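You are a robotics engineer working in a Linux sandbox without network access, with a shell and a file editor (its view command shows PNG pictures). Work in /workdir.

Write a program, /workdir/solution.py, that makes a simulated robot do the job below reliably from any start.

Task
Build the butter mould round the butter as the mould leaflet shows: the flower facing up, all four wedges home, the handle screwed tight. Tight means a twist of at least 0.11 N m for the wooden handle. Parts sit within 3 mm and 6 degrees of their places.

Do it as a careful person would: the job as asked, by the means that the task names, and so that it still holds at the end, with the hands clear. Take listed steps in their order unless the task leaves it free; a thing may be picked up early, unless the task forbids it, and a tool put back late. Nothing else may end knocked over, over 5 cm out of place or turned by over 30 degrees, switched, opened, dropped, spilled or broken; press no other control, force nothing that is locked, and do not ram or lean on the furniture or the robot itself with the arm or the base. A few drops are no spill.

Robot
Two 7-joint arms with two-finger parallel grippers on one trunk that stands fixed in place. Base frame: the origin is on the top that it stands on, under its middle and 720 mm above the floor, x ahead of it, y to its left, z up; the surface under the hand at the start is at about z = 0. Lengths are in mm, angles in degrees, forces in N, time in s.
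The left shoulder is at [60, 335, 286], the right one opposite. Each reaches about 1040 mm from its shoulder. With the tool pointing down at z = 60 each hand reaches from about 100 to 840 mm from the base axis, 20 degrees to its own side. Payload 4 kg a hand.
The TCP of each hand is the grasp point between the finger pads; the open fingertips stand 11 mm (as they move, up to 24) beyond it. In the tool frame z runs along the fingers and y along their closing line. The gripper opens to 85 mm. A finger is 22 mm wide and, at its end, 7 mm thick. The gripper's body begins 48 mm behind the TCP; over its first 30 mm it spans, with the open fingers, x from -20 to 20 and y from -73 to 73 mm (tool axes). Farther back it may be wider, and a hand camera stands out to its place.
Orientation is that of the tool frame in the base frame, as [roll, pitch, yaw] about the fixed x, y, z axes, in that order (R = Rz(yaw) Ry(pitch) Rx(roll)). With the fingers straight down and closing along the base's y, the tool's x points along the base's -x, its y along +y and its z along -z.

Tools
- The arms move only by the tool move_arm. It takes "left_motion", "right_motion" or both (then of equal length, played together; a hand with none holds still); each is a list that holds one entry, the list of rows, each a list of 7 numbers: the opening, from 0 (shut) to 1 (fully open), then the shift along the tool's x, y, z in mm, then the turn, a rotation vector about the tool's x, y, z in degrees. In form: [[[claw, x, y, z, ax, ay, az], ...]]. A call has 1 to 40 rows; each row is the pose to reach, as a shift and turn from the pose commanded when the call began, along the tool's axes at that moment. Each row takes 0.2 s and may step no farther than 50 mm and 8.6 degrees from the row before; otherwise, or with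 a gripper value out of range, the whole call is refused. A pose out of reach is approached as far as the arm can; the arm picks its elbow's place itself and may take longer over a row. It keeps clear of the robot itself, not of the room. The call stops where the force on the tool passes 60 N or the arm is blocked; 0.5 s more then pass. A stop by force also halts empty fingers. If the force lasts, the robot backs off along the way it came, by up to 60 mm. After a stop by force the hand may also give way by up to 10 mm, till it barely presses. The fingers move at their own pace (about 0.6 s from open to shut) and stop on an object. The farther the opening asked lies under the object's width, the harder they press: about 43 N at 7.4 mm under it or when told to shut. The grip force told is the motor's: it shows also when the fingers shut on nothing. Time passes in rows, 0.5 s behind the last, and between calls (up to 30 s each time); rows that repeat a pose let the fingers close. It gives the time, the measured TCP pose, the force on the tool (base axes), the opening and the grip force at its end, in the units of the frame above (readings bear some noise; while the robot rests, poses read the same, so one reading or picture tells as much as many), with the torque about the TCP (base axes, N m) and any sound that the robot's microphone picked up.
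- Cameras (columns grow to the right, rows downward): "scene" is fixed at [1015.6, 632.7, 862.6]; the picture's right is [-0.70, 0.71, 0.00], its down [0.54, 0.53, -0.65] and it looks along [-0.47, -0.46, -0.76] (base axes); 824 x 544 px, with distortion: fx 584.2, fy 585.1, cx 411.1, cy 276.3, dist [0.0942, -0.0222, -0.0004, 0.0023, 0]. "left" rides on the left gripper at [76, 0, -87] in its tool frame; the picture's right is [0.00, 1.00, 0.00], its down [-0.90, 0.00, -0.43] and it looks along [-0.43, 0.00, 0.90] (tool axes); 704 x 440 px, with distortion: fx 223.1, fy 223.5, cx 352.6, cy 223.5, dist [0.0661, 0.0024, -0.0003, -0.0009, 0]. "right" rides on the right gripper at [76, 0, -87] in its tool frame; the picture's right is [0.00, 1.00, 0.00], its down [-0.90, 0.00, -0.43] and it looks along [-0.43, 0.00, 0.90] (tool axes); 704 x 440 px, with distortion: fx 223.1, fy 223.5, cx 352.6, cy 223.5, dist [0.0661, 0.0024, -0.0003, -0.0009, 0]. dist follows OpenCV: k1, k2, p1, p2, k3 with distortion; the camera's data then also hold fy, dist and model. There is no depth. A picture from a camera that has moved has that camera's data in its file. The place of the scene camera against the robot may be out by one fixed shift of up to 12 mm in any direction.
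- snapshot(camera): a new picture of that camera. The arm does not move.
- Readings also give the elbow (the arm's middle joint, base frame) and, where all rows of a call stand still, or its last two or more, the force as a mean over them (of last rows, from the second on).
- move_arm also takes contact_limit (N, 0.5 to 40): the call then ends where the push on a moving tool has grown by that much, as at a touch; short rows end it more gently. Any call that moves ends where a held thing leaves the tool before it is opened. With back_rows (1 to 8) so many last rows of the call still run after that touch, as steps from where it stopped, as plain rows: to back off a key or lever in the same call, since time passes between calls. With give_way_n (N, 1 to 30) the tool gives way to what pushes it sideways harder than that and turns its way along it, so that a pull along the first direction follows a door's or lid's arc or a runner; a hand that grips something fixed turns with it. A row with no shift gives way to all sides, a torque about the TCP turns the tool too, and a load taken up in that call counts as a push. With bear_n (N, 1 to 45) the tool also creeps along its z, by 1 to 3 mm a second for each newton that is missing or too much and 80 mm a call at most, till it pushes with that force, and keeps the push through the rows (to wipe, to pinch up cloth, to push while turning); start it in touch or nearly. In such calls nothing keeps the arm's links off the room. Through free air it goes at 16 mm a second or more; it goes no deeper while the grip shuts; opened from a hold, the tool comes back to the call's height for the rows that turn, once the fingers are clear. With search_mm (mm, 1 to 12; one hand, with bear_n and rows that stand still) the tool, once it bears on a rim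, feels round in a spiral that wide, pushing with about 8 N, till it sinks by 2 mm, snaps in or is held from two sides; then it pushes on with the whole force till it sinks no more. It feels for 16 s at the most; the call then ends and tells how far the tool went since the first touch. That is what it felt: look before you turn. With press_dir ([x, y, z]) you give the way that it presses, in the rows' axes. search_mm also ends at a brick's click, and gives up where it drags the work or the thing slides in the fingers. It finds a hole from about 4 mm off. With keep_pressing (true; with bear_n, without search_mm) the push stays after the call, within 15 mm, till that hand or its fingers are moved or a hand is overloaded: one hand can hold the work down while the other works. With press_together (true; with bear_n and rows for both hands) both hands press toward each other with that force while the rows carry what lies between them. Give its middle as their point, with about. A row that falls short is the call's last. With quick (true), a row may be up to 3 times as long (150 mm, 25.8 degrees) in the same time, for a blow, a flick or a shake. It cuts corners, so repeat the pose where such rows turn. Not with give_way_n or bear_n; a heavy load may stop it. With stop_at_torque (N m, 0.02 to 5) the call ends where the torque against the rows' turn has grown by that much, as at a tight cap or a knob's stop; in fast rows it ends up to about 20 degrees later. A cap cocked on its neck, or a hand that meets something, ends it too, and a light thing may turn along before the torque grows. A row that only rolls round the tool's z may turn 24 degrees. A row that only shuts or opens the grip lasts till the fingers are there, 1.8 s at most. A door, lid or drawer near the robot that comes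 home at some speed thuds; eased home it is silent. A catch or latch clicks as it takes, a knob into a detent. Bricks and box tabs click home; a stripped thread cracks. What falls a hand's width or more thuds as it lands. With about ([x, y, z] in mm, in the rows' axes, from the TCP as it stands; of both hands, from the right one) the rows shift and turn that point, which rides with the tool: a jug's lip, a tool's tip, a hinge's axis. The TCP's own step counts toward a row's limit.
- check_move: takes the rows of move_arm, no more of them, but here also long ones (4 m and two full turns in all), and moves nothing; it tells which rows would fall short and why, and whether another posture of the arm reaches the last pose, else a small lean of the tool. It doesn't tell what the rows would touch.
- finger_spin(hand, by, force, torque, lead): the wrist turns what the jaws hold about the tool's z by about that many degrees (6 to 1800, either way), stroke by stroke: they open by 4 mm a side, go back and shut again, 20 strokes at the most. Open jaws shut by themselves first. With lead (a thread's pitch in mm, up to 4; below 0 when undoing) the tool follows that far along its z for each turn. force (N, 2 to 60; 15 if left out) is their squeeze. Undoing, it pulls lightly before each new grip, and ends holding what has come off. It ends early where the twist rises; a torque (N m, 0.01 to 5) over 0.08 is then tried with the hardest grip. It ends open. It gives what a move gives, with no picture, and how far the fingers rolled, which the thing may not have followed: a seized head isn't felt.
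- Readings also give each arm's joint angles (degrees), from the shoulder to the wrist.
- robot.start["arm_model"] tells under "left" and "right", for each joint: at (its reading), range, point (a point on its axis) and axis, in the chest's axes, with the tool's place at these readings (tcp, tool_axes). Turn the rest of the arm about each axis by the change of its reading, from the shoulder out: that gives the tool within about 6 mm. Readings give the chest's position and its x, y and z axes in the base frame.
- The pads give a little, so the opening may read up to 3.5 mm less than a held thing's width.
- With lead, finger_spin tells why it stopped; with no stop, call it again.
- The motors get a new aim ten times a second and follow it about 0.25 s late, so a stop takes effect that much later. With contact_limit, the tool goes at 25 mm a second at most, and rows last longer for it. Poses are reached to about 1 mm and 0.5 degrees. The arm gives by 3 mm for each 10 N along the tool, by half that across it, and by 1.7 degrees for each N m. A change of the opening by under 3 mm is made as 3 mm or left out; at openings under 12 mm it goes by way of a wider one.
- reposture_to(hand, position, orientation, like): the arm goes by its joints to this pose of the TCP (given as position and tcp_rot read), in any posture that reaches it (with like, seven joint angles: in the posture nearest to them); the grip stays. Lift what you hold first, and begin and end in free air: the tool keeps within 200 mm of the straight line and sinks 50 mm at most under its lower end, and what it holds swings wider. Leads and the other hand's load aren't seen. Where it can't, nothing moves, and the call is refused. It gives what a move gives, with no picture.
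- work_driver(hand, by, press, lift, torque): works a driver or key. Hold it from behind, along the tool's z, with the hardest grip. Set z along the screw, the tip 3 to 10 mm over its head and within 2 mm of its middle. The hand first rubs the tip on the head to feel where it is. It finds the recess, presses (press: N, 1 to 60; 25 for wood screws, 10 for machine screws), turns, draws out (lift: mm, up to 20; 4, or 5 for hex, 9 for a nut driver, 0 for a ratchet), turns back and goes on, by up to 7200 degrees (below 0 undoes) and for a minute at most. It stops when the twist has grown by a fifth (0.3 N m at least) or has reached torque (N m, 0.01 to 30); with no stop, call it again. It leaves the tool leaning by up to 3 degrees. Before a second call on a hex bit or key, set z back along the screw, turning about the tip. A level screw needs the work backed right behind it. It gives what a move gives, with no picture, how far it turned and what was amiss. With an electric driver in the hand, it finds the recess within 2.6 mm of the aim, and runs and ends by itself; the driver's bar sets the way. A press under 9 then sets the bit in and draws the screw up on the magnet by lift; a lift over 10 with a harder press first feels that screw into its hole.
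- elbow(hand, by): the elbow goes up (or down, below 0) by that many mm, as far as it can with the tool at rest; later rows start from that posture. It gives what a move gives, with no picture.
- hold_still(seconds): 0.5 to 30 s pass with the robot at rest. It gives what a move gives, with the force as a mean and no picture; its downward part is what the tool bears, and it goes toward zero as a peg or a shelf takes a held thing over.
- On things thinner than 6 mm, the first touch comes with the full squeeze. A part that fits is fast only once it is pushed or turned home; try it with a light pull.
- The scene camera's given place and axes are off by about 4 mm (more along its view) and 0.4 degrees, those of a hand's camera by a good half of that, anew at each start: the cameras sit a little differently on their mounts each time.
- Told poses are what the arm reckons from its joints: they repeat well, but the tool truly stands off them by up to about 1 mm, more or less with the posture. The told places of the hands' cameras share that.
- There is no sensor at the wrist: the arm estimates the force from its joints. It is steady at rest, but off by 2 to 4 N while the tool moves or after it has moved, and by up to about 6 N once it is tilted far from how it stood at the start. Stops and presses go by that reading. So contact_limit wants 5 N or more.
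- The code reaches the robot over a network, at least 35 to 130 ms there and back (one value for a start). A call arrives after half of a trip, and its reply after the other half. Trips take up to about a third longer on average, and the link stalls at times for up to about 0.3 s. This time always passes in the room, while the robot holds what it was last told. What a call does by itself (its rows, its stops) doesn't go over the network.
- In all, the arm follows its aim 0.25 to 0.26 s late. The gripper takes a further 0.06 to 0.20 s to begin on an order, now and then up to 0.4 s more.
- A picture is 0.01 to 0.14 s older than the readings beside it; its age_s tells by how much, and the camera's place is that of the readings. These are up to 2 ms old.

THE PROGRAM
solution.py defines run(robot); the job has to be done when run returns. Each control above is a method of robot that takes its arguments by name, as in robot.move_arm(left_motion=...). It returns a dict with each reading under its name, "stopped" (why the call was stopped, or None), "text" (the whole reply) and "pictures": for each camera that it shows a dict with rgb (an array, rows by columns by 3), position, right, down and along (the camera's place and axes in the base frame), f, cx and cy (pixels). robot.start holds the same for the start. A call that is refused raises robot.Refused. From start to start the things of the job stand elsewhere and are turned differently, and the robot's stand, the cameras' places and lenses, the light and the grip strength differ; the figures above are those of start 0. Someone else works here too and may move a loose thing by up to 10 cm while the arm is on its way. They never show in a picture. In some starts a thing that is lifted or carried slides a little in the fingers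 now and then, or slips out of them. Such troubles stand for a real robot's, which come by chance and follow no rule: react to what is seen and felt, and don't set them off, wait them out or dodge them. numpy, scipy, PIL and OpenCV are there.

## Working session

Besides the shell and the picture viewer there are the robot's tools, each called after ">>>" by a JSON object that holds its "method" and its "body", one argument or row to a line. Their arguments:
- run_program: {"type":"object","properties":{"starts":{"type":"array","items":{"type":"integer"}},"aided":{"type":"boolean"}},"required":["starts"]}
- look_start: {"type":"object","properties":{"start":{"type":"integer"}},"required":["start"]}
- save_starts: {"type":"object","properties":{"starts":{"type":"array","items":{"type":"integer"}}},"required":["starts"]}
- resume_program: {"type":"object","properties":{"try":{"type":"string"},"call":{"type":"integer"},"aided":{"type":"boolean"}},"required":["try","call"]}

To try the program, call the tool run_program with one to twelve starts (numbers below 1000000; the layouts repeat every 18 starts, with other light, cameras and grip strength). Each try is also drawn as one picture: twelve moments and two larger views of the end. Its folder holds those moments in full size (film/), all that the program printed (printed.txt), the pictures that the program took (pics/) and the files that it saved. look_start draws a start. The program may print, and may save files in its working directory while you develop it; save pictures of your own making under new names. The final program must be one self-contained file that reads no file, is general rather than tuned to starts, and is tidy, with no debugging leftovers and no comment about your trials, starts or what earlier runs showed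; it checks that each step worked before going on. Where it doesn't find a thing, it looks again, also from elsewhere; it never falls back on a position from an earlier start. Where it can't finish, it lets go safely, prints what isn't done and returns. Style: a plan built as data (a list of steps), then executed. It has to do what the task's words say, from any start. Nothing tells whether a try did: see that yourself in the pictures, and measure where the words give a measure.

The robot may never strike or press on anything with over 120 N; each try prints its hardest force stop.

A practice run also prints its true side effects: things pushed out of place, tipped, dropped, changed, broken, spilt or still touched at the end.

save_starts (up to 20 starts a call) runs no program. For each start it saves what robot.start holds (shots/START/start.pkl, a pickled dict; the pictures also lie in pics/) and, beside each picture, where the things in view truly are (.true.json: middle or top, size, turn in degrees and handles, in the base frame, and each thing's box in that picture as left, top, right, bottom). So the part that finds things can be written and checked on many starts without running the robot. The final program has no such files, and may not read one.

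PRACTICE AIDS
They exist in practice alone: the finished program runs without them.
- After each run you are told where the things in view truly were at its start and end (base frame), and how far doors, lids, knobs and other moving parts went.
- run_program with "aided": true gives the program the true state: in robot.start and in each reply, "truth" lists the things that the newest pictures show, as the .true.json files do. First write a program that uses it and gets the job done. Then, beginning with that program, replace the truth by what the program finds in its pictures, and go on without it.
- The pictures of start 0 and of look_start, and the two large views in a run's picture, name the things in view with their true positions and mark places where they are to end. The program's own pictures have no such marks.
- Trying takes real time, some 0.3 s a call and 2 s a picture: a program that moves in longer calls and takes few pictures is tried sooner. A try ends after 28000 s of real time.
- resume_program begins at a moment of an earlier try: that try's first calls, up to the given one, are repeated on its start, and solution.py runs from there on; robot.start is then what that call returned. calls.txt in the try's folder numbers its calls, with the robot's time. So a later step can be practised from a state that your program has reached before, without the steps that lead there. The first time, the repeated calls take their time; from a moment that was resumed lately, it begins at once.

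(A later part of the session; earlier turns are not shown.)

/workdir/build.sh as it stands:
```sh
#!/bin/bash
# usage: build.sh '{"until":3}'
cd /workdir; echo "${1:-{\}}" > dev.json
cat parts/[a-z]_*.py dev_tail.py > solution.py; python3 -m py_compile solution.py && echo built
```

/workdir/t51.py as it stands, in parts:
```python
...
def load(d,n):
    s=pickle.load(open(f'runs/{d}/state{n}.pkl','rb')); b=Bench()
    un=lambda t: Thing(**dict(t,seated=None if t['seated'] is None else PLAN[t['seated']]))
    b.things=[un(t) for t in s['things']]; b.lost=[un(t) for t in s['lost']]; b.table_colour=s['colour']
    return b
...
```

>>> {"method": "run_program", "body": {
  "starts": [231,232,233,234,235,236,237,238,239,240,241,242]
}}

```text
start 231: the program ran to its end; ended at 679 s after 345 calls; force stops 0; side effects: none; picture: runs/059_start231/film.png
truly, at the start (base frame, mm): mould end middle [471.0, -70.0, 46.0], turned 173.0 degrees; mould side middle [591.0, -83.0, 43.0], turned 83.0 degrees; mould end middle [412.0, -63.0, 46.0], turned 173.0 degrees; mould side middle [531.0, -77.0, 43.0], turned 83.0 degrees; locking wedge middle [614.0, 379.0, 47.0], turned 88.0 degrees; locking wedge middle [616.0, 425.0, 47.0], turned 88.0 degrees; locking wedge middle [617.0, 471.0, 47.0], turned 88.0 degrees; locking wedge middle [618.0, 517.0, 47.0], turned 88.0 degrees; flower plate middle [517.0, 366.0, 18.0], turned 178.0 degrees; cold butter block middle [519.0, 451.0, 29.0], turned 178.0 degrees; mould lid middle [522.0, 535.0, 32.0], turned 178.0 degrees; wooden handle middle [427.0, 394.0, 27.0], turned 3.0 degrees; butter board middle [511.0, 451.0, 21.0], turned 88.0 degrees; mould leaflet middle [243.0, 216.0, 133.0], turned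 86.0 degrees; mould base middle [500.0, 200.0, 15.0], turned 90.0 degrees; mould wall board middle [506.0, -74.0, 5.0], turned 83.0 degrees
truly, at the end (base frame, mm): mould end middle [501.0, 260.0, 60.0], turned -90.0 degrees; mould side middle [537.0, 199.0, 63.0], turned 90.0 degrees; mould end middle [500.0, 140.0, 60.0], turned -90.0 degrees; mould side middle [464.0, 200.0, 63.0], turned 90.0 degrees; locking wedge middle [552.0, 259.0, 80.0], turned 90.0 degrees; locking wedge middle [551.0, 139.0, 80.0], turned 89.0 degrees; locking wedge middle [450.0, 259.0, 80.0], turned 90.0 degrees; locking wedge middle [449.0, 140.0, 80.0], turned 89.0 degrees; mould lid middle [500.0, 200.0, 105.0], turned 89.0 degrees; wooden handle middle [500.0, 200.0, 140.0], turned -51.0 degrees; butter board middle [511.0, 451.0, 21.0], turned 88.0 degrees; mould base middle [500.0, 200.0, 15.0], turned 90.0 degrees; mould leaflet middle [243.0, 216.0, 133.0], turned 86.0 degrees
The mould is built.

start 232: the program ran to its end; ended at 880 s after 427 calls; force stops 0; side effects: none; picture: runs/059_start232/film.png
truly, at the start (base frame, mm): mould end middle [470.0, -62.0, 46.0], turned 177.0 degrees; mould side middle [590.0, -68.0, 43.0], turned 87.0 degrees; mould end middle [410.0, -59.0, 46.0], turned 177.0 degrees; mould side middle [530.0, -65.0, 43.0], turned 87.0 degrees; locking wedge middle [612.0, 403.0, 47.0], turned 90.0 degrees; locking wedge middle [611.0, 449.0, 47.0], turned 90.0 degrees; locking wedge middle [611.0, 495.0, 47.0], turned 90.0 degrees; locking wedge middle [611.0, 541.0, 47.0], turned 90.0 degrees; flower plate middle [683.0, 289.0, 8.0], turned -68.0 degrees; cold butter block middle [514.0, 471.0, 29.0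], turned -180.0 degrees; mould lid middle [514.0, 556.0, 32.0], turned -180.0 degrees; wooden handle middle [615.0, 633.0, 17.0], turned 21.0 degrees; mould leaflet middle [254.0, 214.0, 133.0], turned 90.0 degrees; butter board middle [506.0, 471.0, 21.0], turned 90.0 degrees; mould base middle [500.0, 200.0, 15.0], turned 90.0 degrees; mould wall board middle [505.0, -64.0, 5.0], turned 87.0 degrees
truly, at the end (base frame, mm): mould end middle [500.0, 260.0, 60.0], turned -91.0 degrees; mould side middle [536.0, 199.0, 63.0], turned 90.0 degrees; mould end middle [499.0, 140.0, 60.0], turned -90.0 degrees; mould side middle [463.0, 200.0, 63.0], turned 89.0 degrees; locking wedge middle [551.0, 259.0, 80.0], turned 89.0 degrees; locking wedge middle [550.0, 140.0, 80.0], turned 89.0 degrees; locking wedge middle [449.0, 261.0, 80.0], turned 89.0 degrees; locking wedge middle [449.0, 140.0, 80.0], turned 89.0 degrees; mould lid middle [499.0, 200.0, 105.0], turned 88.0 degrees; wooden handle middle [499.0, 200.0, 140.0], turned 167.0 degrees; butter board middle [506.0, 471.0, 21.0], turned 90.0 degrees; mould base middle [500.0, 200.0, 15.0], turned 90.0 degrees; mould leaflet middle [254.0, 214.0, 133.0], turned 90.0 degrees
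Setback: the end has slipped.
Setback: the side has slipped.
Setback: the handle has slipped.
The mould is built.

start 233: the program ran to its end; ended at 663 s after 330 calls; force stops 0; side effects: none; picture: runs/059_start233/film.png
truly, at the start (base frame, mm): mould end middle [490.0, -68.0, 46.0], turned 173.0 degrees; mould side middle [609.0, -83.0, 43.0], turned 83.0 degrees; mould end middle [430.0, -61.0, 46.0], turned 173.0 degrees; mould side middle [549.0, -76.0, 43.0], turned 83.0 degrees; locking wedge middle [620.0, 381.0, 47.0], turned 91.0 degrees; locking wedge middle [619.0, 427.0, 47.0], turned 91.0 degrees; locking wedge middle [618.0, 473.0, 47.0], turned 91.0 degrees; locking wedge middle [617.0, 519.0, 47.0], turned 91.0 degrees; flower plate middle [523.0, 363.0, 18.0], turned -179.0 degrees; cold butter block middle [521.0, 448.0, 29.0], turned -179.0 degrees; mould lid middle [520.0, 533.0, 32.0], turned -179.0 degrees; wooden handle middle [404.0, 385.0, 27.0], turned 59.0 degrees; mould leaflet middle [250.0, 224.0, 133.0], turned 89.0 degrees; butter board middle [513.0, 448.0, 21.0], turned 91.0 degrees; mould wall board middle [524.0, -73.0, 5.0], turned 83.0 degrees; mould base middle [500.0, 200.0, 15.0], turned 90.0 degrees
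truly, at the end (base frame, mm): mould end middle [500.0, 140.0, 60.0], turned -90.0 degrees; mould side middle [536.0, 200.0, 63.0], turned 90.0 degrees; mould end middle [501.0, 260.0, 60.0], turned -91.0 degrees; mould side middle [464.0, 201.0, 63.0], turned 90.0 degrees; locking wedge middle [551.0, 259.0, 80.0], turned 89.0 degrees; locking wedge middle [551.0, 139.0, 80.0], turned 89.0 degrees; locking wedge middle [450.0, 261.0, 80.0], turned 89.0 degrees; locking wedge middle [449.0, 140.0, 80.0], turned 90.0 degrees; flower plate middle [500.0, 199.0, 38.0], turned 90.0 degrees; mould lid middle [500.0, 201.0, 105.0], turned 89.0 degrees; wooden handle middle [500.0, 201.0, 140.0], turned -55.0 degrees; butter board middle [513.0, 448.0, 21.0], turned 91.0 degrees; mould leaflet middle [250.0, 224.0, 133.0], turned 89.0 degrees; mould base middle [500.0, 200.0, 15.0], turned 90.0 degrees
The mould is built.

start 234: the program ran to its end; ended at 696 s after 354 calls; force stops 0; side effects: none; picture: runs/059_start234/film.png
truly, at the start (base frame, mm): mould end middle [483.0, -60.0, 46.0], turned 164.0 degrees; mould side middle [598.0, -92.0, 43.0], turned 74.0 degrees; mould end middle [425.0, -43.0, 46.0], turned 164.0 degrees; mould side middle [541.0, -76.0, 43.0], turned 74.0 degrees; locking wedge middle [609.0, 394.0, 47.0], turned 92.0 degrees; locking wedge middle [607.0, 440.0, 47.0], turned 92.0 degrees; locking wedge middle [605.0, 486.0, 47.0], turned 92.0 degrees; locking wedge middle [604.0, 532.0, 47.0], turned 92.0 degrees; flower plate middle [365.0, 507.0, 16.0], turned -97.0 degrees; cold butter block middle [509.0, 459.0, 29.0], turned -178.0 degrees; mould lid middle [506.0, 544.0, 32.0], turned -178.0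 degrees; wooden handle middle [619.0, 345.0, 27.0], turned 100.0 degrees; mould wall board middle [517.0, -69.0, 5.0], turned 74.0 degrees; butter board middle [501.0, 459.0, 21.0], turned 92.0 degrees; mould leaflet middle [246.0, 214.0, 133.0], turned 90.0 degrees; mould base middle [500.0, 200.0, 15.0], turned 90.0 degrees
truly, at the end (base frame, mm): mould end middle [500.0, 140.0, 60.0], turned -90.0 degrees; mould side middle [536.0, 200.0, 63.0], turned 90.0 degrees; mould end middle [500.0, 260.0, 60.0], turned -90.0 degrees; mould side middle [464.0, 201.0, 63.0], turned 90.0 degrees; locking wedge middle [551.0, 260.0, 80.0], turned 90.0 degrees; locking wedge middle [550.0, 140.0, 80.0], turned 90.0 degrees; locking wedge middle [449.0, 260.0, 80.0], turned 90.0 degrees; locking wedge middle [449.0, 140.0, 80.0], turned 89.0 degrees; flower plate middle [500.0, 200.0, 38.0], turned 90.0 degrees; mould lid middle [500.0, 200.0, 105.0], turned 89.0 degrees; wooden handle middle [500.0, 200.0, 140.0], turned 25.0 degrees; butter board middle [501.0, 459.0, 21.0], turned 92.0 degrees; mould base middle [500.0, 200.0, 15.0], turned 90.0 degrees; mould leaflet middle [246.0, 214.0, 133.0], turned 90.0 degrees
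The mould is built.

start 235: the program ran to its end; ended at 1084 s after 536 calls; force stops 0; side effects: none; picture: runs/059_start235/film.png
truly, at the start (base frame, mm): mould end middle [484.0, -59.0, 46.0], turned -175.0 degrees; mould side middle [604.0, -50.0, 43.0], turned 95.0 degrees; mould end middle [424.0, -64.0, 46.0], turned -175.0 degrees; mould side middle [544.0, -54.0, 43.0], turned 95.0 degrees; locking wedge middle [615.0, 396.0, 47.0], turned 90.0 degrees; locking wedge middle [615.0, 442.0, 47.0], turned 90.0 degrees; locking wedge middle [615.0, 488.0, 47.0], turned 90.0 degrees; locking wedge middle [615.0, 534.0, 47.0], turned 90.0 degrees; flower plate middle [650.0, 277.0, 8.0], turned 70.0 degrees; cold butter block middle [518.0, 465.0, 29.0], turned 180.0 degrees; mould lid middle [518.0, 550.0, 32.0], turned 180.0 degrees; wooden handle middle [473.0, 610.0, 17.0], turned -104.0 degrees; butter board middle [510.0, 465.0, 21.0], turned 90.0 degrees; mould wall board middle [519.0, -56.0, 5.0], turned 95.0 degrees; mould leaflet middle [245.0, 237.0, 133.0], turned 92.0 degrees; mould base middle [500.0, 200.0, 15.0], turned 90.0 degrees
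truly, at the end (base frame, mm): mould end middle [501.0, 260.0, 60.0], turned -90.0 degrees; mould side middle [537.0, 199.0, 63.0], turned 89.0 degrees; mould end middle [500.0, 140.0, 60.0], turned -91.0 degrees; mould side middle [464.0, 201.0, 63.0], turned 90.0 degrees; locking wedge middle [551.0, 259.0, 80.0], turned 89.0 degrees; locking wedge middle [551.0, 139.0, 80.0], turned 89.0 degrees; locking wedge middle [450.0, 260.0, 80.0], turned 90.0 degrees; locking wedge middle [449.0, 140.0, 80.0], turned 89.0 degrees; flower plate middle [500.0, 200.0, 38.0], turned -90.0 degrees; cold butter block middle [500.0, 199.0, 65.0], turned 90.0 degrees; mould lid middle [501.0, 200.0, 105.0], turned 89.0 degrees; wooden handle middle [501.0, 200.0, 140.0], turned 179.0 degrees; butter board middle [510.0, 465.0, 21.0], turned 90.0 degrees; mould leaflet middle [245.0, 237.0, 133.0], turned 92.0 degrees; mould base middle [500.0, 200.0, 15.0], turned 90.0 degrees
Setback: the near left wedge does not go into its place.
Setback: the fingers missed the wedge.
Setback: the lid has slipped.
Setback: the handle has slipped.
Setback: the handle has slipped.
The mould is built.

start 236: the program ran to its end; ended at 670 s after 326 calls; force stops 0; side effects: none; picture: runs/059_start236/film.png
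truly, at the start (base frame, mm): mould end middle [484.0, -45.0, 46.0], turned 173.0 degrees; mould side middle [603.0, -60.0, 43.0], turned 83.0 degrees; mould end middle [424.0, -38.0, 46.0], turned 173.0 degrees; mould side middle [543.0, -53.0, 43.0], turned 83.0 degrees; locking wedge middle [624.0, 405.0, 47.0], turned 92.0 degrees; locking wedge middle [622.0, 451.0, 47.0], turned 92.0 degrees; locking wedge middle [620.0, 497.0, 47.0], turned 92.0 degrees; locking wedge middle [618.0, 543.0, 47.0], turned 92.0 degrees; flower plate middle [468.0, 369.0, 18.0], turned 156.0 degrees; cold butter block middle [524.0, 470.0, 29.0], turned -178.0 degrees; mould lid middle [521.0, 555.0, 32.0], turned -178.0 degrees; wooden handle middle [702.0, 346.0, 17.0], turned 3.0 degrees; mould wall board middle [519.0, -49.0, 5.0], turned 83.0 degrees; mould leaflet middle [263.0, 224.0, 133.0], turned 88.0 degrees; butter board middle [516.0, 470.0, 21.0], turned 92.0 degrees; mould base middle [500.0, 200.0, 15.0], turned 90.0 degrees
truly, at the end (base frame, mm): mould end middle [500.0, 260.0, 60.0], turned -91.0 degrees; mould side middle [536.0, 199.0, 63.0], turned 90.0 degrees; mould end middle [499.0, 139.0, 60.0], turned -90.0 degrees; mould side middle [463.0, 201.0, 63.0], turned 89.0 degrees; locking wedge middle [551.0, 259.0, 80.0], turned 89.0 degrees; locking wedge middle [550.0, 139.0, 80.0], turned 89.0 degrees; locking wedge middle [450.0, 260.0, 80.0], turned 89.0 degrees; locking wedge middle [449.0, 140.0, 80.0], turned 89.0 degrees; mould lid middle [499.0, 200.0, 105.0], turned 88.0 degrees; wooden handle middle [499.0, 200.0, 140.0], turned -77.0 degrees; butter board middle [516.0, 470.0, 21.0], turned 92.0 degrees; mould leaflet middle [263.0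, 224.0, 133.0], turned 88.0 degrees; mould base middle [500.0, 200.0, 15.0], turned 90.0 degrees
The mould is built.

start 237: the program ran to its end; ended at 646 s after 324 calls; force stops 0; side effects: none; picture: runs/059_start237/film.png
truly, at the start (base frame, mm): mould end middle [480.0, -72.0, 46.0], turned 178.0 degrees; mould side middle [600.0, -76.0, 43.0], turned 88.0 degrees; mould end middle [420.0, -70.0, 46.0], turned 178.0 degrees; mould side middle [540.0, -74.0, 43.0], turned 88.0 degrees; locking wedge middle [611.0, 395.0, 47.0], turned 91.0 degrees; locking wedge middle [610.0, 441.0, 47.0], turned 91.0 degrees; locking wedge middle [609.0, 487.0, 47.0], turned 91.0 degrees; locking wedge middle [608.0, 533.0, 47.0], turned 91.0 degrees; flower plate middle [443.0, 364.0, 18.0], turned -170.0 degrees; cold butter block middle [512.0, 462.0, 29.0], turned -179.0 degrees; mould lid middle [510.0, 547.0, 32.0], turned -179.0 degrees; wooden handle middle [647.0, 256.0, 17.0], turned 36.0 degrees; butter board middle [504.0, 461.0, 21.0], turned 91.0 degrees; mould leaflet middle [254.0, 209.0, 133.0], turned 92.0 degrees; mould base middle [500.0, 200.0, 15.0], turned 90.0 degrees; mould wall board middle [515.0, -73.0, 5.0], turned 88.0 degrees
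truly, at the end (base frame, mm): mould end middle [501.0, 260.0, 60.0], turned -91.0 degrees; mould side middle [536.0, 198.0, 63.0], turned 89.0 degrees; mould end middle [499.0, 140.0, 60.0], turned -91.0 degrees; mould side middle [463.0, 201.0, 63.0], turned 89.0 degrees; locking wedge middle [551.0, 259.0, 80.0], turned 90.0 degrees; locking wedge middle [550.0, 140.0, 80.0], turned 89.0 degrees; locking wedge middle [450.0, 260.0, 80.0], turned 89.0 degrees; locking wedge middle [449.0, 141.0, 80.0], turned 89.0 degrees; mould lid middle [500.0, 200.0, 105.0], turned 88.0 degrees; wooden handle middle [500.0, 200.0, 140.0], turned 93.0 degrees; butter board middle [504.0, 461.0, 21.0], turned 91.0 degrees; mould base middle [500.0, 200.0, 15.0], turned 90.0 degrees; mould leaflet middle [254.0, 209.0, 133.0], turned 92.0 degrees
The mould is built.

start 238: the program ran to its end; ended at 642 s after 326 calls; force stops 0; side effects: none; picture: runs/059_start238/film.png
truly, at the start (base frame, mm): mould end middle [490.0, -57.0, 46.0], turned -178.0 degrees; mould side middle [610.0, -53.0, 43.0], turned 92.0 degrees; mould end middle [430.0, -58.0, 46.0], turned -178.0 degrees; mould side middle [550.0, -55.0, 43.0], turned 92.0 degrees; locking wedge middle [618.0, 389.0, 47.0], turned 90.0 degrees; locking wedge middle [618.0, 435.0, 47.0], turned 90.0 degrees; locking wedge middle [618.0, 481.0, 47.0], turned 90.0 degrees; locking wedge middle [618.0, 527.0, 47.0], turned 90.0 degrees; flower plate middle [415.0, 536.0, 18.0], turned 89.0 degrees; cold butter block middle [521.0, 458.0, 29.0], turned 180.0 degrees; mould lid middle [521.0, 543.0, 32.0], turned 180.0 degrees; wooden handle middle [522.0, 607.0, 17.0], turned -79.0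 degrees; butter board middle [513.0, 458.0, 21.0], turned 90.0 degrees; mould leaflet middle [263.0, 223.0, 133.0], turned 96.0 degrees; mould wall board middle [525.0, -56.0, 5.0], turned 92.0 degrees; mould base middle [500.0, 200.0, 15.0], turned 90.0 degrees
truly, at the end (base frame, mm): mould end middle [500.0, 260.0, 60.0], turned -90.0 degrees; mould side middle [536.0, 199.0, 63.0], turned 90.0 degrees; mould end middle [500.0, 140.0, 60.0], turned -90.0 degrees; mould side middle [464.0, 200.0, 63.0], turned 90.0 degrees; locking wedge middle [551.0, 260.0, 80.0], turned 90.0 degrees; locking wedge middle [550.0, 140.0, 80.0], turned 90.0 degrees; locking wedge middle [449.0, 260.0, 80.0], turned 90.0 degrees; locking wedge middle [449.0, 140.0, 80.0], turned 89.0 degrees; mould lid middle [500.0, 201.0, 105.0], turned 89.0 degrees; wooden handle middle [500.0, 201.0, 140.0], turned -90.0 degrees; butter board middle [513.0, 458.0, 21.0], turned 90.0 degrees; mould leaflet middle [263.0, 223.0, 133.0], turned 96.0 degrees; mould base middle [500.0, 200.0, 15.0], turned 90.0 degrees
The mould is built.

start 239: the program ran to its end; ended at 763 s after 374 calls; force stops 0; side effects: none; picture: runs/059_start239/film.png
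truly, at the start (base frame, mm): mould end middle [474.0, -78.0, 46.0], turned -172.0 degrees; mould side middle [593.0, -61.0, 43.0], turned 98.0 degrees; mould end middle [415.0, -86.0, 46.0], turned -172.0 degrees; mould side middle [534.0, -69.0, 43.0], turned 98.0 degrees; locking wedge middle [622.0, 396.0, 47.0], turned 88.0 degrees; locking wedge middle [623.0, 442.0, 47.0], turned 88.0 degrees; locking wedge middle [625.0, 488.0, 47.0], turned 88.0 degrees; locking wedge middle [626.0, 534.0, 47.0], turned 88.0 degrees; flower plate middle [647.0, 300.0, 14.0], turned -104.0 degrees; cold butter block middle [527.0, 468.0, 29.0], turned 178.0 degrees; mould lid middle [530.0, 553.0, 32.0], turned 178.0 degrees; wooden handle middle [668.0, 434.0, 17.0], turned 40.0 degrees; mould wall board middle [509.0, -73.0, 5.0], turned 98.0 degrees; butter board middle [519.0, 469.0, 21.0], turned 88.0 degrees; mould base middle [500.0, 200.0, 15.0], turned 90.0 degrees; mould leaflet middle [254.0, 232.0, 133.0], turned 90.0 degrees
truly, at the end (base frame, mm): mould end middle [501.0, 260.0, 60.0], turned -91.0 degrees; mould side middle [537.0, 199.0, 63.0], turned 89.0 degrees; mould end middle [500.0, 140.0, 60.0], turned -91.0 degrees; mould side middle [464.0, 201.0, 63.0], turned 89.0 degrees; locking wedge middle [552.0, 258.0, 80.0], turned 89.0 degrees; locking wedge middle [551.0, 140.0, 80.0], turned 89.0 degrees; locking wedge middle [450.0, 260.0, 80.0], turned 89.0 degrees; locking wedge middle [449.0, 141.0, 80.0], turned 89.0 degrees; mould lid middle [500.0, 200.0, 105.0], turned 89.0 degrees; wooden handle middle [500.0, 200.0, 140.0], turned -2.0 degrees; butter board middle [519.0, 469.0, 21.0], turned 88.0 degrees; mould leaflet middle [254.0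, 232.0, 133.0], turned 90.0 degrees; mould base middle [500.0, 200.0, 15.0], turned 90.0 degrees
Setback: the end has slipped.
The mould is built.

start 240: the program ran to its end; ended at 674 s after 336 calls; force stops 0; side effects: none; picture: runs/059_start240/film.png
truly, at the start (base frame, mm): mould end middle [480.0, -69.0, 46.0], turned -179.0 degrees; mould side middle [600.0, -67.0, 43.0], turned 91.0 degrees; mould end middle [420.0, -70.0, 46.0], turned -179.0 degrees; mould side middle [540.0, -68.0, 43.0], turned 91.0 degrees; locking wedge middle [614.0, 396.0, 47.0], turned 90.0 degrees; locking wedge middle [614.0, 442.0, 47.0], turned 90.0 degrees; locking wedge middle [614.0, 488.0, 47.0], turned 90.0 degrees; locking wedge middle [614.0, 534.0, 47.0], turned 90.0 degrees; flower plate middle [543.0, 351.0, 18.0], turned -176.0 degrees; cold butter block middle [517.0, 465.0, 29.0], turned 180.0 degrees; mould lid middle [517.0, 550.0, 32.0], turned 180.0 degrees; wooden handle middle [427.0, 352.0, 27.0], turned 143.0 degrees; butter board middle [509.0, 465.0, 21.0], turned 90.0 degrees; mould wall board middle [515.0, -68.0, 5.0], turned 91.0 degrees; mould leaflet middle [261.0, 228.0, 133.0], turned 96.0 degrees; mould base middle [500.0, 200.0, 15.0], turned 90.0 degrees
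truly, at the end (base frame, mm): mould end middle [501.0, 260.0, 60.0], turned -90.0 degrees; mould side middle [536.0, 200.0, 63.0], turned 90.0 degrees; mould end middle [500.0, 140.0, 60.0], turned -90.0 degrees; mould side middle [464.0, 201.0, 63.0], turned 90.0 degrees; locking wedge middle [551.0, 260.0, 80.0], turned 90.0 degrees; locking wedge middle [551.0, 140.0, 80.0], turned 90.0 degrees; locking wedge middle [450.0, 260.0, 80.0], turned 90.0 degrees; locking wedge middle [449.0, 140.0, 80.0], turned 90.0 degrees; cold butter block middle [499.0, 199.0, 65.0], turned 90.0 degrees; mould lid middle [500.0, 200.0, 105.0], turned 89.0 degrees; wooden handle middle [500.0, 200.0, 140.0], turned 39.0 degrees; butter board middle [509.0, 465.0, 21.0], turned 90.0 degrees; mould leaflet middle [261.0, 228.0, 133.0], turned 96.0 degrees; mould base middle [500.0, 200.0, 15.0], turned 90.0 degrees
The mould is built.

start 241: the program ran to its end; ended at 675 s after 334 calls; force stops 0; side effects: none; picture: runs/059_start241/film.png
truly, at the start (base frame, mm): mould end middle [476.0, -52.0, 46.0], turned -176.0 degrees; mould side middle [595.0, -43.0, 43.0], turned 94.0 degrees; mould end middle [416.0, -57.0, 46.0], turned -176.0 degrees; mould side middle [535.0, -48.0, 43.0], turned 94.0 degrees; locking wedge middle [597.0, 396.0, 47.0], turned 91.0 degrees; locking wedge middle [596.0, 442.0, 47.0], turned 91.0 degrees; locking wedge middle [595.0, 488.0, 47.0], turned 91.0 degrees; locking wedge middle [594.0, 534.0, 47.0], turned 91.0 degrees; flower plate middle [500.0, 378.0, 18.0], turned -179.0 degrees; cold butter block middle [498.0, 463.0, 29.0], turned -179.0 degrees; mould lid middle [497.0, 548.0, 32.0], turned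 -179.0 degrees; wooden handle middle [398.0, 600.0, 20.0], turned 86.0 degrees; butter board middle [490.0, 463.0, 21.0], turned 91.0 degrees; mould leaflet middle [242.0, 219.0, 133.0], turned 89.0 degrees; mould base middle [500.0, 200.0, 15.0], turned 90.0 degrees; mould wall board middle [511.0, -50.0, 5.0], turned 94.0 degrees
truly, at the end (base frame, mm): mould end middle [500.0, 260.0, 60.0], turned -90.0 degrees; mould side middle [536.0, 200.0, 63.0], turned 90.0 degrees; mould end middle [499.0, 140.0, 60.0], turned -90.0 degrees; mould side middle [464.0, 201.0, 63.0], turned 90.0 degrees; locking wedge middle [551.0, 259.0, 80.0], turned 90.0 degrees; locking wedge middle [550.0, 139.0, 80.0], turned 90.0 degrees; locking wedge middle [449.0, 261.0, 80.0], turned 90.0 degrees; locking wedge middle [449.0, 140.0, 80.0], turned 90.0 degrees; mould lid middle [500.0, 200.0, 105.0], turned 89.0 degrees; wooden handle middle [500.0, 200.0, 140.0], turned -58.0 degrees; butter board middle [490.0, 463.0, 21.0], turned 91.0 degrees; mould base middle [500.0, 200.0, 15.0], turned 90.0 degrees; mould leaflet middle [242.0, 219.0, 133.0], turned 89.0 degrees
The mould is built.

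start 242: the program ran to its end; ended at 681 s after 337 calls; force stops 0; side effects: none; picture: runs/059_start242/film.png
truly, at the start (base frame, mm): mould end middle [482.0, -50.0, 46.0], turned 164.0 degrees; mould side middle [597.0, -84.0, 43.0], turned 74.0 degrees; mould end middle [424.0, -33.0, 46.0], turned 164.0 degrees; mould side middle [539.0, -67.0, 43.0], turned 74.0 degrees; locking wedge middle [600.0, 383.0, 47.0], turned 91.0 degrees; locking wedge middle [600.0, 429.0, 47.0], turned 91.0 degrees; locking wedge middle [599.0, 475.0, 47.0], turned 91.0 degrees; locking wedge middle [599.0, 521.0, 47.0], turned 91.0 degrees; flower plate middle [659.0, 303.0, 8.0], turned 62.0 degrees; cold butter block middle [503.0, 451.0, 29.0], turned -179.0 degrees; mould lid middle [502.0, 536.0, 32.0], turned -179.0 degrees; wooden handle middle [673.0, 557.0, 17.0], turned -48.0 degrees; butter board middle [495.0, 451.0, 21.0], turned 91.0 degrees; mould wall board middle [515.0, -60.0, 5.0], turned 74.0 degrees; mould base middle [500.0, 200.0, 15.0], turned 90.0 degrees; mould leaflet middle [246.0, 215.0, 133.0], turned 89.0 degrees
truly, at the end (base frame, mm): mould end middle [499.0, 140.0, 60.0], turned -90.0 degrees; mould side middle [536.0, 199.0, 63.0], turned 90.0 degrees; mould end middle [500.0, 260.0, 60.0], turned -90.0 degrees; mould side middle [464.0, 201.0, 63.0], turned 90.0 degrees; locking wedge middle [551.0, 259.0, 80.0], turned 89.0 degrees; locking wedge middle [550.0, 140.0, 80.0], turned 90.0 degrees; locking wedge middle [449.0, 260.0, 80.0], turned 90.0 degrees; locking wedge middle [449.0, 141.0, 80.0], turned 89.0 degrees; mould lid middle [499.0, 200.0, 105.0], turned 89.0 degrees; wooden handle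 middle [499.0, 200.0, 140.0], turned -37.0 degrees; butter board middle [494.0, 451.0, 21.0], turned 91.0 degrees; mould base middle [500.0, 200.0, 15.0], turned 90.0 degrees; mould leaflet middle [246.0, 215.0, 133.0], turned 89.0 degrees
The mould is built.
```

```bash
cd /workdir; cmp solution.py final_059.py && echo same; ls runs/059_start235; head -5 runs/059_start235/calls.txt; for s in $(seq 231 242); do echo -n "$s spins: $(grep -c finger_spin runs/059_start$s/calls.txt); "; done; echo; cat cs.py; ls runs/059_start235/pics | head -5; ls runs/059_start235/pics | wc -l
```

```text
same
calls.txt
film
film.png
pics
printed.txt
solution.py
1 1.5 s elbow
2 4.7 s move_arm
3 5.7 s move_arm
4 14.7 s reposture_to
5 18.4 s move_arm
231 spins: 7; 232 spins: 7; 233 spins: 7; 234 spins: 7; 235 spins: 7; 236 spins: 7; 237 spins: 7; 238 spins: 7; 239 spins: 7; 240 spins: 7; 241 spins: 7; 242 spins: 7; 
# cs.py run [-cN] [-sWxH] [-bx0,y0,x1,y1] N...: pictures of a clean run
import cv2,sys,glob,numpy as np
d=sys.argv[1]; cols=3; size=(460,288); box=None; ims=[]
for a in sys.argv[2:]:
    if a.startswith('-c'): cols=int(a[2:])
    elif a.startswith('-s'): size=tuple(map(int,a[2:].split('x')))
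    elif a.startswith('-b'): box=list(map(int,a[2:].split(','))) if a[2:] else None
    elif '_start' in a: d=a
    else:
        im=cv2.imread(f'runs/{d}/pics/{int(a):03d}_left.png')
        if box: im=im[box[1]:box[3],box[0]:box[2]]
        im=cv2.resize(im,size,interpolation=cv2.INTER_CUBIC); cv2.putText(im,a,(4,14),0,0.5,(0,255,0),1); ims.append(im)
while len(ims)%cols: ims.append(ims[0]*0)
cv2.imwrite('v/h.png',np.vstack([np.hstack(ims[i:i+cols]) for i in range(0,len(ims),cols)]))
000_left.json
000_left.png
000_right.json
000_right.png
000_scene.json
308
```

```bash
cd /workdir && cat > t56.py <<'E'
import cv2,glob,os,json,numpy as np,sys
run=sys.argv[1]; rows=[]
def crop(d,n,p,half):
    j=json.load(open(f'{d}/pics/{n:03d}_left.json')); im=cv2.imread(f'{d}/pics/{n:03d}_left.png')
    v=np.array(p)-j['position']; z=v@j['along']; u=int(j['cx']+j['f']*(v@j['right'])/z); w=int(j['cy']+j['f']*(v@j['down'])/z)
    h=int(half*j['f']/z); im=cv2.copyMakeBorder(im,300,300,300,300,0)
    return cv2.resize(im[w+300-h:w+300+h,u+300-h:u+300+h],(215,215),interpolation=cv2.INTER_CUBIC)
tiles=[]
for s in range(int(sys.argv[2]),int(sys.argv[3])+1):
    d=f'runs/{run}_start{s}'
    N=sorted(int(os.path.basename(f).split('_')[0]) for f in glob.glob(f'{d}/pics/*left.json'))[1:]
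    L=[l.split() for l in open(f'{d}/calls.txt')]; C=[int(l[0]) for l in L if l[-1]=='snapshot']; T=[float(l[1]) for l in L]
    gaps=[(sum(1 for c in range(a+1,b) if L[c-1][-1]=='move_arm' and T[c-1]-T[c-2]<1.0),k) for k,(a,b) in enumerate(zip(C,C[1:])) if not any(L[c-1][-1]=='finger_spin' for c in range(a,b))]
    k=max(gaps)[1]
    pos=lambda n: np.array(json.load(open(f'{d}/pics/{n:03d}_left.json'))['position'][:2])
    near=lambda n: np.linalg.norm(pos(n)-[500,200])<135
    plate=next(n for n in N[:k][::-1] if near(n))
    after=N[k+1:]; i=next(i for i,n in enumerate(after) if near(n) and not near(after[i+1]))
    t=[crop(d,plate,(500,200,46),75),crop(d,after[i],(500,200,84),85),crop(d,N[-4],(500,200,90),115)]
    cv2.putText(t[0],str(s),(4,16),0,0.6,(0,255,0),2); tiles.append(np.hstack(t))
cv2.imwrite('v/h.png',np.vstack([np.hstack(tiles[i:i+2]) for i in range(0,len(tiles),2)]))
E
python3 t56.py 059 231 242
```

```text
(no output)
```

View /workdir/v/h.png

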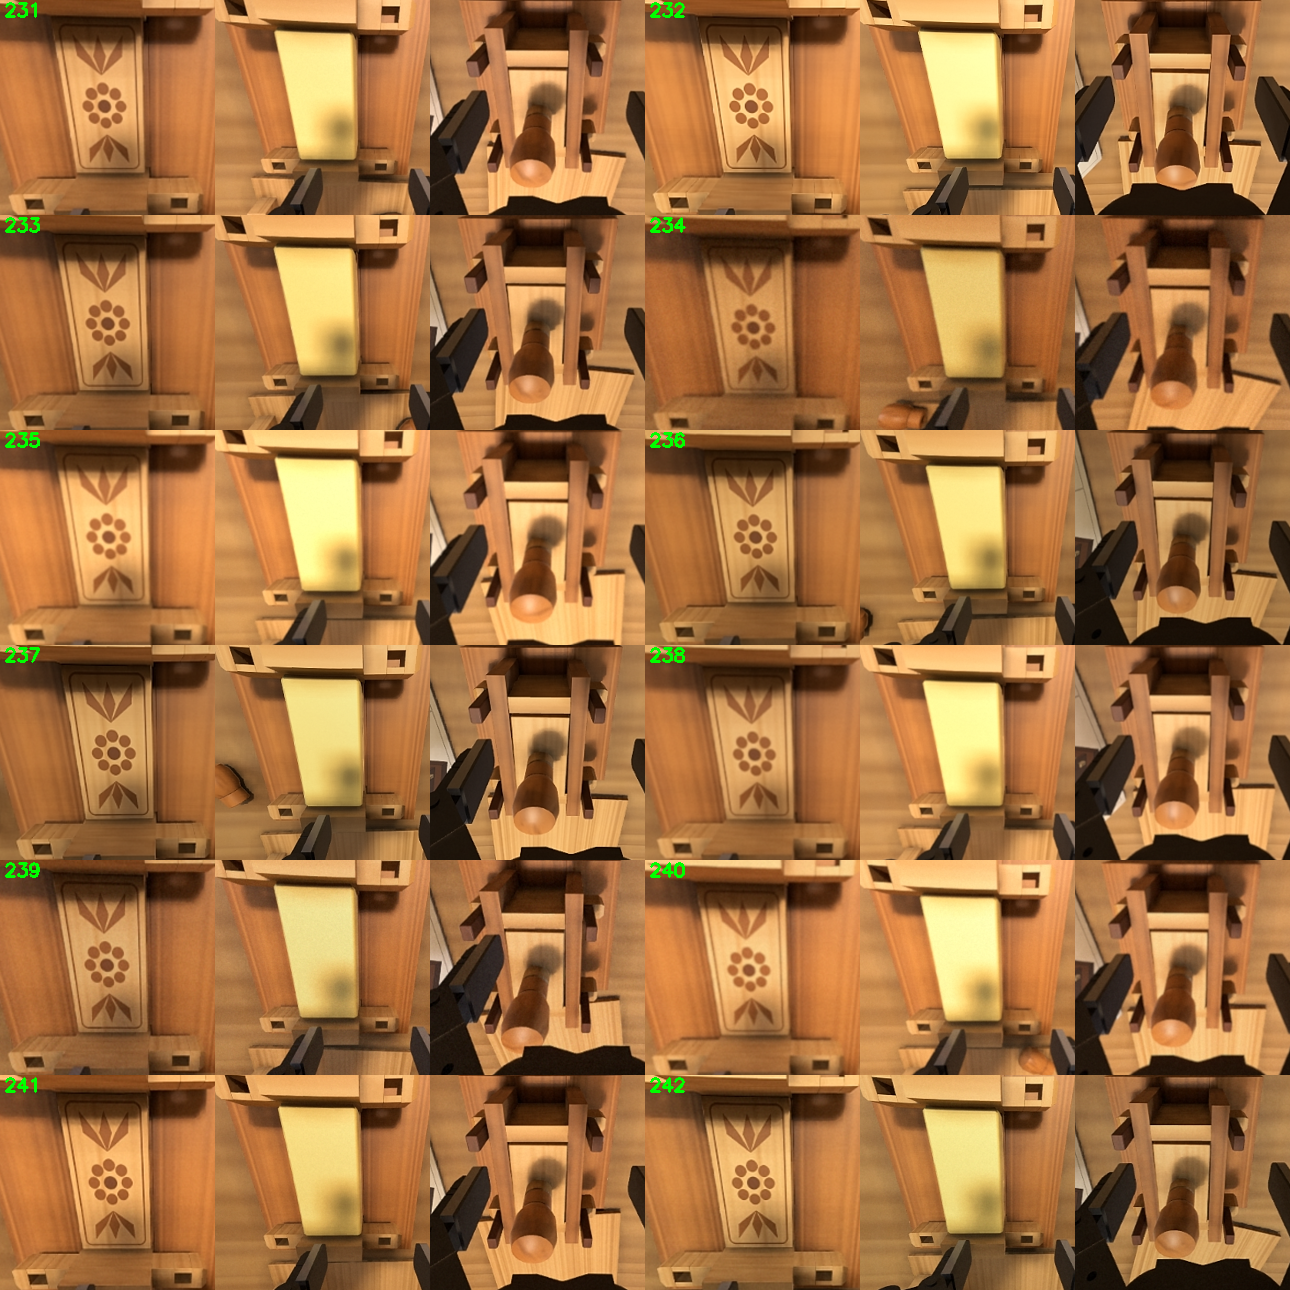

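```bash
cd /workdir && python3 - <<'E'
import glob,os,json,numpy as np
d='runs/059_start235'
N=sorted(int(os.path.basename(f).split('_')[0]) for f in glob.glob(f'{d}/pics/*left.json'))[1:]
L=[l.split() for l in open(f'{d}/calls.txt')]; C=[int(l[0]) for l in L if l[-1]=='snapshot']
print(' '.join(f"{n}#{c}:{','.join(str(round(a)) for a in json.load(open(f'{d}/pics/{n:03d}_left.json'))['position'])}" for n,c in zip(N,C) if 215<c<400))
E
```

```text
249#216:529,261,265 251#218:528,261,244 256#222:529,262,267 258#224:529,261,243 262#228:529,261,267 264#230:529,261,244 270#235:692,492,275 275#240:489,417,256 278#242:515,341,256 280#244:576,241,256 282#246:439,156,257 284#248:635,453,238 286#250:690,488,213 293#256:525,260,267 295#258:528,261,243 299#262:527,262,268 301#264:528,262,244 305#268:528,261,268 307#270:528,260,243 312#274:528,261,268 314#276:528,260,244 319#281:480,224,242 321#283:604,496,238 323#285:669,484,213 333#294:617,652,256 335#296:642,576,257 337#298:703,476,256 339#300:567,391,257 342#302:631,483,222 344#304:665,534,223 346#306:632,584,222 348#308:636,499,238 350#310:689,536,212 357#316:523,139,266 359#318:524,140,242 361#320:516,139,249 363#322:518,138,248 368#327:481,103,242 370#329:537,514,208 372#331:592,550,184 384#342:515,530,256 386#344:541,454,265 388#346:600,354,280 390#348:465,268,297 393#350:528,360,194 395#352:560,410,195 397#354:528,460,195 400#357:507,370,209 402#359:574,368,183 408#365:498,124,250 411#367:499,124,225 416#372:465,168,253 418#374:492,574,185 421#377:617,604,112 434#389:529,644,256 436#391:555,567,256 438#393:615,468,257 440#395:478,383,257 442#397:588,478,203 444#399:621,530,204
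```

```bash
cd /workdir && python3 cs.py 059_start235 -c4 -s340x255 -b190,90,510,330 293 295 301 307 314 319 323 333 344 350 359 363
```

```text
(no output)
```

View /workdir/v/h.png

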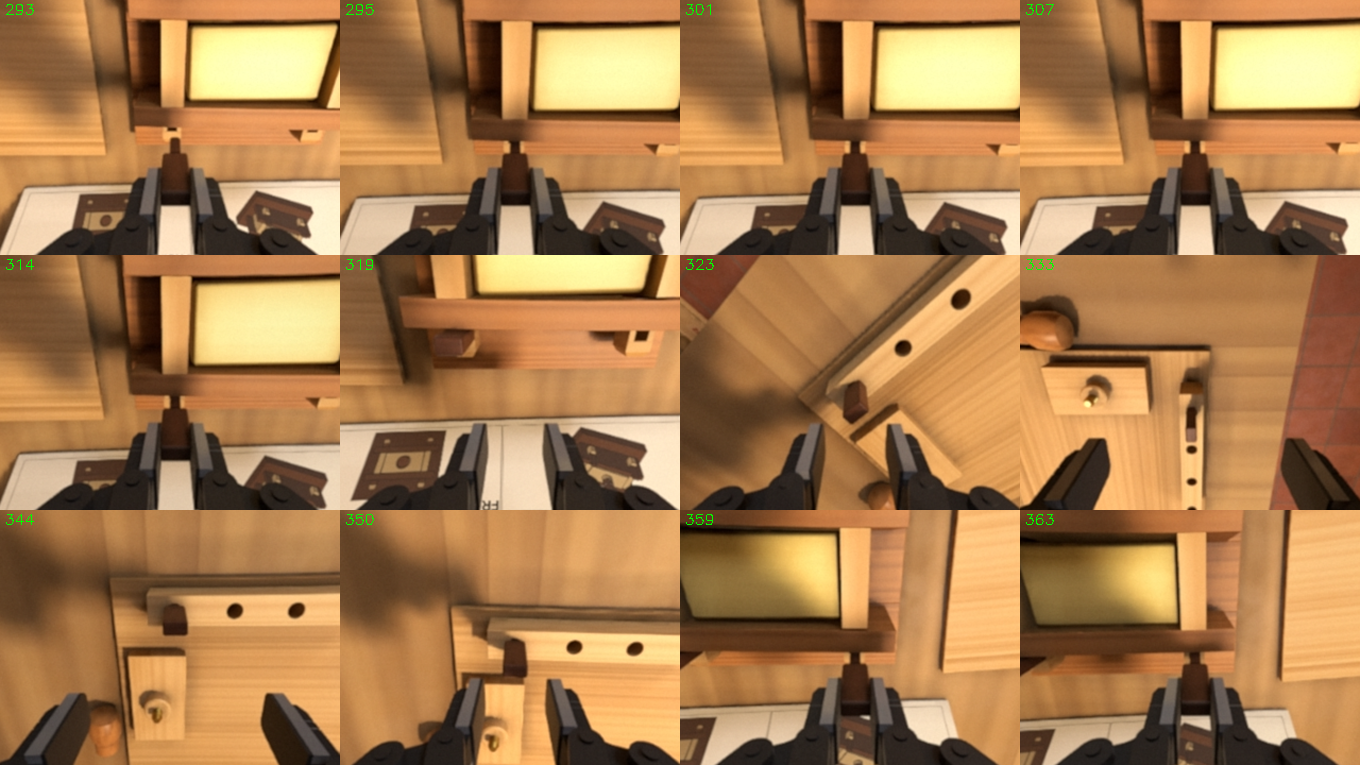

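```bash
cd /workdir && ./build.sh '{"until":10}'
```

```text
built
```

>>> {"method": "run_program", "body": {
  "starts": [235],
  "aided": true
}}

```text
start 235: the program ran to its end; ended at 428 s after 246 calls; force stops 0; side effects: none; picture: runs/060_start235/film.png
truly, at the start (base frame, mm): mould end middle [484.0, -59.0, 46.0], turned -175.0 degrees; mould side middle [604.0, -50.0, 43.0], turned 95.0 degrees; mould end middle [424.0, -64.0, 46.0], turned -175.0 degrees; mould side middle [544.0, -54.0, 43.0], turned 95.0 degrees; locking wedge middle [615.0, 396.0, 47.0], turned 90.0 degrees; locking wedge middle [615.0, 442.0, 47.0], turned 90.0 degrees; locking wedge middle [615.0, 488.0, 47.0], turned 90.0 degrees; locking wedge middle [615.0, 534.0, 47.0], turned 90.0 degrees; flower plate middle [650.0, 277.0, 8.0], turned 70.0 degrees; cold butter block middle [518.0, 465.0, 29.0], turned 180.0 degrees; mould lid middle [518.0, 550.0, 32.0], turned 180.0 degrees; wooden handle middle [473.0, 610.0, 17.0], turned -104.0 degrees; butter board middle [510.0, 465.0, 21.0], turned 90.0 degrees; mould wall board middle [519.0, -56.0, 5.0], turned 95.0 degrees; mould leaflet middle [245.0, 237.0, 133.0], turned 92.0 degrees; mould base middle [500.0, 200.0, 15.0], turned 90.0 degrees
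truly, at the end (base frame, mm): mould end middle [501.0, 259.0, 60.0], turned -90.0 degrees; mould side middle [537.0, 199.0, 63.0], turned 90.0 degrees; mould end middle [501.0, 140.0, 60.0], turned -90.0 degrees; mould side middle [464.0, 198.0, 63.0], turned 90.0 degrees; locking wedge middle [551.0, 259.0, 80.0], turned 90.0 degrees; locking wedge middle [550.0, 139.0, 80.0], turned 90.0 degrees; locking wedge middle [451.0, 259.0, 80.0], turned 90.0 degrees; locking wedge middle [451.0, 139.0, 80.0], turned 91.0 degrees; flower plate middle [500.0, 200.0, 38.0], turned -90.0 degrees; cold butter block middle [501.0, 199.0, 65.0], turned 91.0 degrees; mould lid middle [518.0, 550.0, 32.0], turned 180.0 degrees; wooden handle middle [473.0, 610.0, 17.0], turned -104.0 degrees; mould base middle [500.0, 200.0, 15.0], turned 90.0 degrees; mould leaflet middle [245.0, 237.0, 133.0], turned 92.0 degrees; mould wall board middle [519.0, -56.0, 5.0], turned 95.0 degrees; butter board middle [510.0, 465.0, 21.0], turned 90.0 degrees
cpu 60 calls 246
```

```bash
cd /workdir && sed -n '203,234p' runs/059_start235/calls.txt | tr '\n' ';'; cat > solution.py <<'E'
def run(robot):
    s = robot.start
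    print({k: s.get(k) for k in ("left_position", "left_tcp_rot", "left_ft_force", "left_gripper_width", "stopped")})
    r = robot.snapshot(camera="left")
    for t in r.get("truth") or []:
        if any(k in str(t.get("name")) for k in ("wedge", "end", "side", "base")):
            print({k: v for k, v in t.items() if k not in ("box", "size", "handles")})
E
```

```text
203 357.2 s move_arm;204 359.8 s move_arm;205 360.8 s move_arm;206 362.2 s move_arm;207 367.2 s move_arm;208 367.4 s snapshot;209 369.8 s move_arm;210 369.9 s snapshot;211 371.2 s move_arm;212 371.3 s snapshot;213 374.7 s move_arm;214 376.5 s move_arm;215 378.1 s move_arm;216 378.2 s snapshot;217 380.7 s move_arm;218 380.8 s snapshot;219 384.7 s move_arm;220 386.7 s move_arm;221 388.3 s move_arm;222 388.4 s snapshot;223 390.9 s move_arm;224 391.0 s snapshot;225 394.9 s move_arm;226 396.9 s move_arm;227 398.5 s move_arm;228 398.6 s snapshot;229 401.8 s move_arm;230 401.9 s snapshot;231 405.7 s move_arm;232 408.5 s move_arm;233 409.5 s move_arm;234 413.9 s move_arm;
```

>>> {"method": "resume_program", "body": {
  "try": "059_start235",
  "call": 219,
  "aided": true
}}

```text
start 235: the program ran to its end; ended at 385 s after 1 calls; force stops 0; side effects: mould key is still touched; picture: runs/061_start235/film.png
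truly, at the start (base frame, mm): mould end middle [484.0, -59.0, 46.0], turned -175.0 degrees; mould side middle [604.0, -50.0, 43.0], turned 95.0 degrees; mould end middle [424.0, -64.0, 46.0], turned -175.0 degrees; mould side middle [544.0, -54.0, 43.0], turned 95.0 degrees; locking wedge middle [615.0, 396.0, 47.0], turned 90.0 degrees; locking wedge middle [615.0, 442.0, 47.0], turned 90.0 degrees; locking wedge middle [615.0, 488.0, 47.0], turned 90.0 degrees; locking wedge middle [615.0, 534.0, 47.0], turned 90.0 degrees; flower plate middle [650.0, 277.0, 8.0], turned 70.0 degrees; cold butter block middle [518.0, 465.0, 29.0], turned 180.0 degrees; mould lid middle [518.0, 550.0, 32.0], turned 180.0 degrees; wooden handle middle [473.0, 610.0, 17.0], turned -104.0 degrees; butter board middle [510.0, 465.0, 21.0], turned 90.0 degrees; mould wall board middle [519.0, -56.0, 5.0], turned 95.0 degrees; mould leaflet middle [245.0, 237.0, 133.0], turned 92.0 degrees; mould base middle [500.0, 200.0, 15.0], turned 90.0 degrees
truly, at the end (base frame, mm): mould end middle [501.0, 260.0, 60.0], turned -91.0 degrees; mould side middle [536.0, 200.0, 63.0], turned 89.0 degrees; mould end middle [499.0, 140.0, 60.0], turned -90.0 degrees; mould side middle [464.0, 201.0, 63.0], turned 89.0 degrees; locking wedge middle [550.0, 259.0, 80.0], turned 89.0 degrees; locking wedge middle [550.0, 139.0, 80.0], turned 89.0 degrees; locking wedge middle [452.0, 261.0, 100.0], turned 91.0 degrees; locking wedge middle [615.0, 534.0, 47.0], turned 90.0 degrees; flower plate middle [500.0, 200.0, 38.0], turned -90.0 degrees; cold butter block middle [500.0, 199.0, 65.0], turned 90.0 degrees; mould lid middle [518.0, 550.0, 32.0], turned 180.0 degrees; wooden handle middle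 [473.0, 610.0, 17.0], turned -104.0 degrees; mould base middle [500.0, 200.0, 15.0], turned 90.0 degrees; mould leaflet middle [245.0, 237.0, 133.0], turned 92.0 degrees; butter board middle [510.0, 465.0, 21.0], turned 90.0 degrees; mould wall board middle [519.0, -56.0, 5.0], turned 95.0 degrees
{'left_position': [451.1, 260.9, 141.0], 'left_tcp_rot': [179.8, 0.4, 0.0], 'left_ft_force': [-0.5, -0.3, 0.5], 'left_gripper_width': 16.1, 'stopped': "stopped in row 14 (left hand): the force on the tool changed by as much as was asked; the commanded pose now lies on the row's line, as far along as the tool got"}
{'name': 'mould end', 'centre': [501.0, 260.0, 60.0], 'yaw': -91.0, 'tilt': 0, 'foot_top_z': [24.0, 95.0]}
{'name': 'mould side', 'centre': [536.0, 200.0, 63.0], 'yaw': 89.0, 'tilt': 0, 'foot_top_z': [30.0, 95.0]}
{'name': 'mould end', 'centre': [499.0, 140.0, 60.0], 'yaw': -90.0, 'tilt': 0, 'foot_top_z': [24.0, 95.0]}
{'name': 'mould side', 'centre': [464.0, 201.0, 63.0], 'yaw': 89.0, 'tilt': 0, 'foot_top_z': [30.0, 95.0]}
{'name': 'locking wedge', 'centre': [550.0, 259.0, 80.0], 'yaw': 89.0, 'tilt': 0, 'foot_top_z': [45.0, 115.0]}
{'name': 'locking wedge', 'centre': [550.0, 139.0, 80.0], 'yaw': 89.0, 'tilt': 0, 'foot_top_z': [45.0, 115.0]}
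{'name': 'locking wedge', 'centre': [452.0, 261.0, 100.0], 'yaw': 91.0, 'tilt': 0, 'foot_top_z': [65.0, 135.0]}
{'name': 'locking wedge', 'centre': [615.0, 534.0, 47.0], 'yaw': 90.0, 'tilt': 0, 'foot_top_z': [12.0, 82.0]}
{'name': 'mould base', 'centre': [500.0, 200.0, 15.0], 'yaw': 90.0, 'tilt': 0, 'foot_top_z': [0.0, 30.0]}
```

```bash
cd /workdir && cp final_059.py solution.py && cmp solution.py final_059.py && echo restored
```

```text
restored
```

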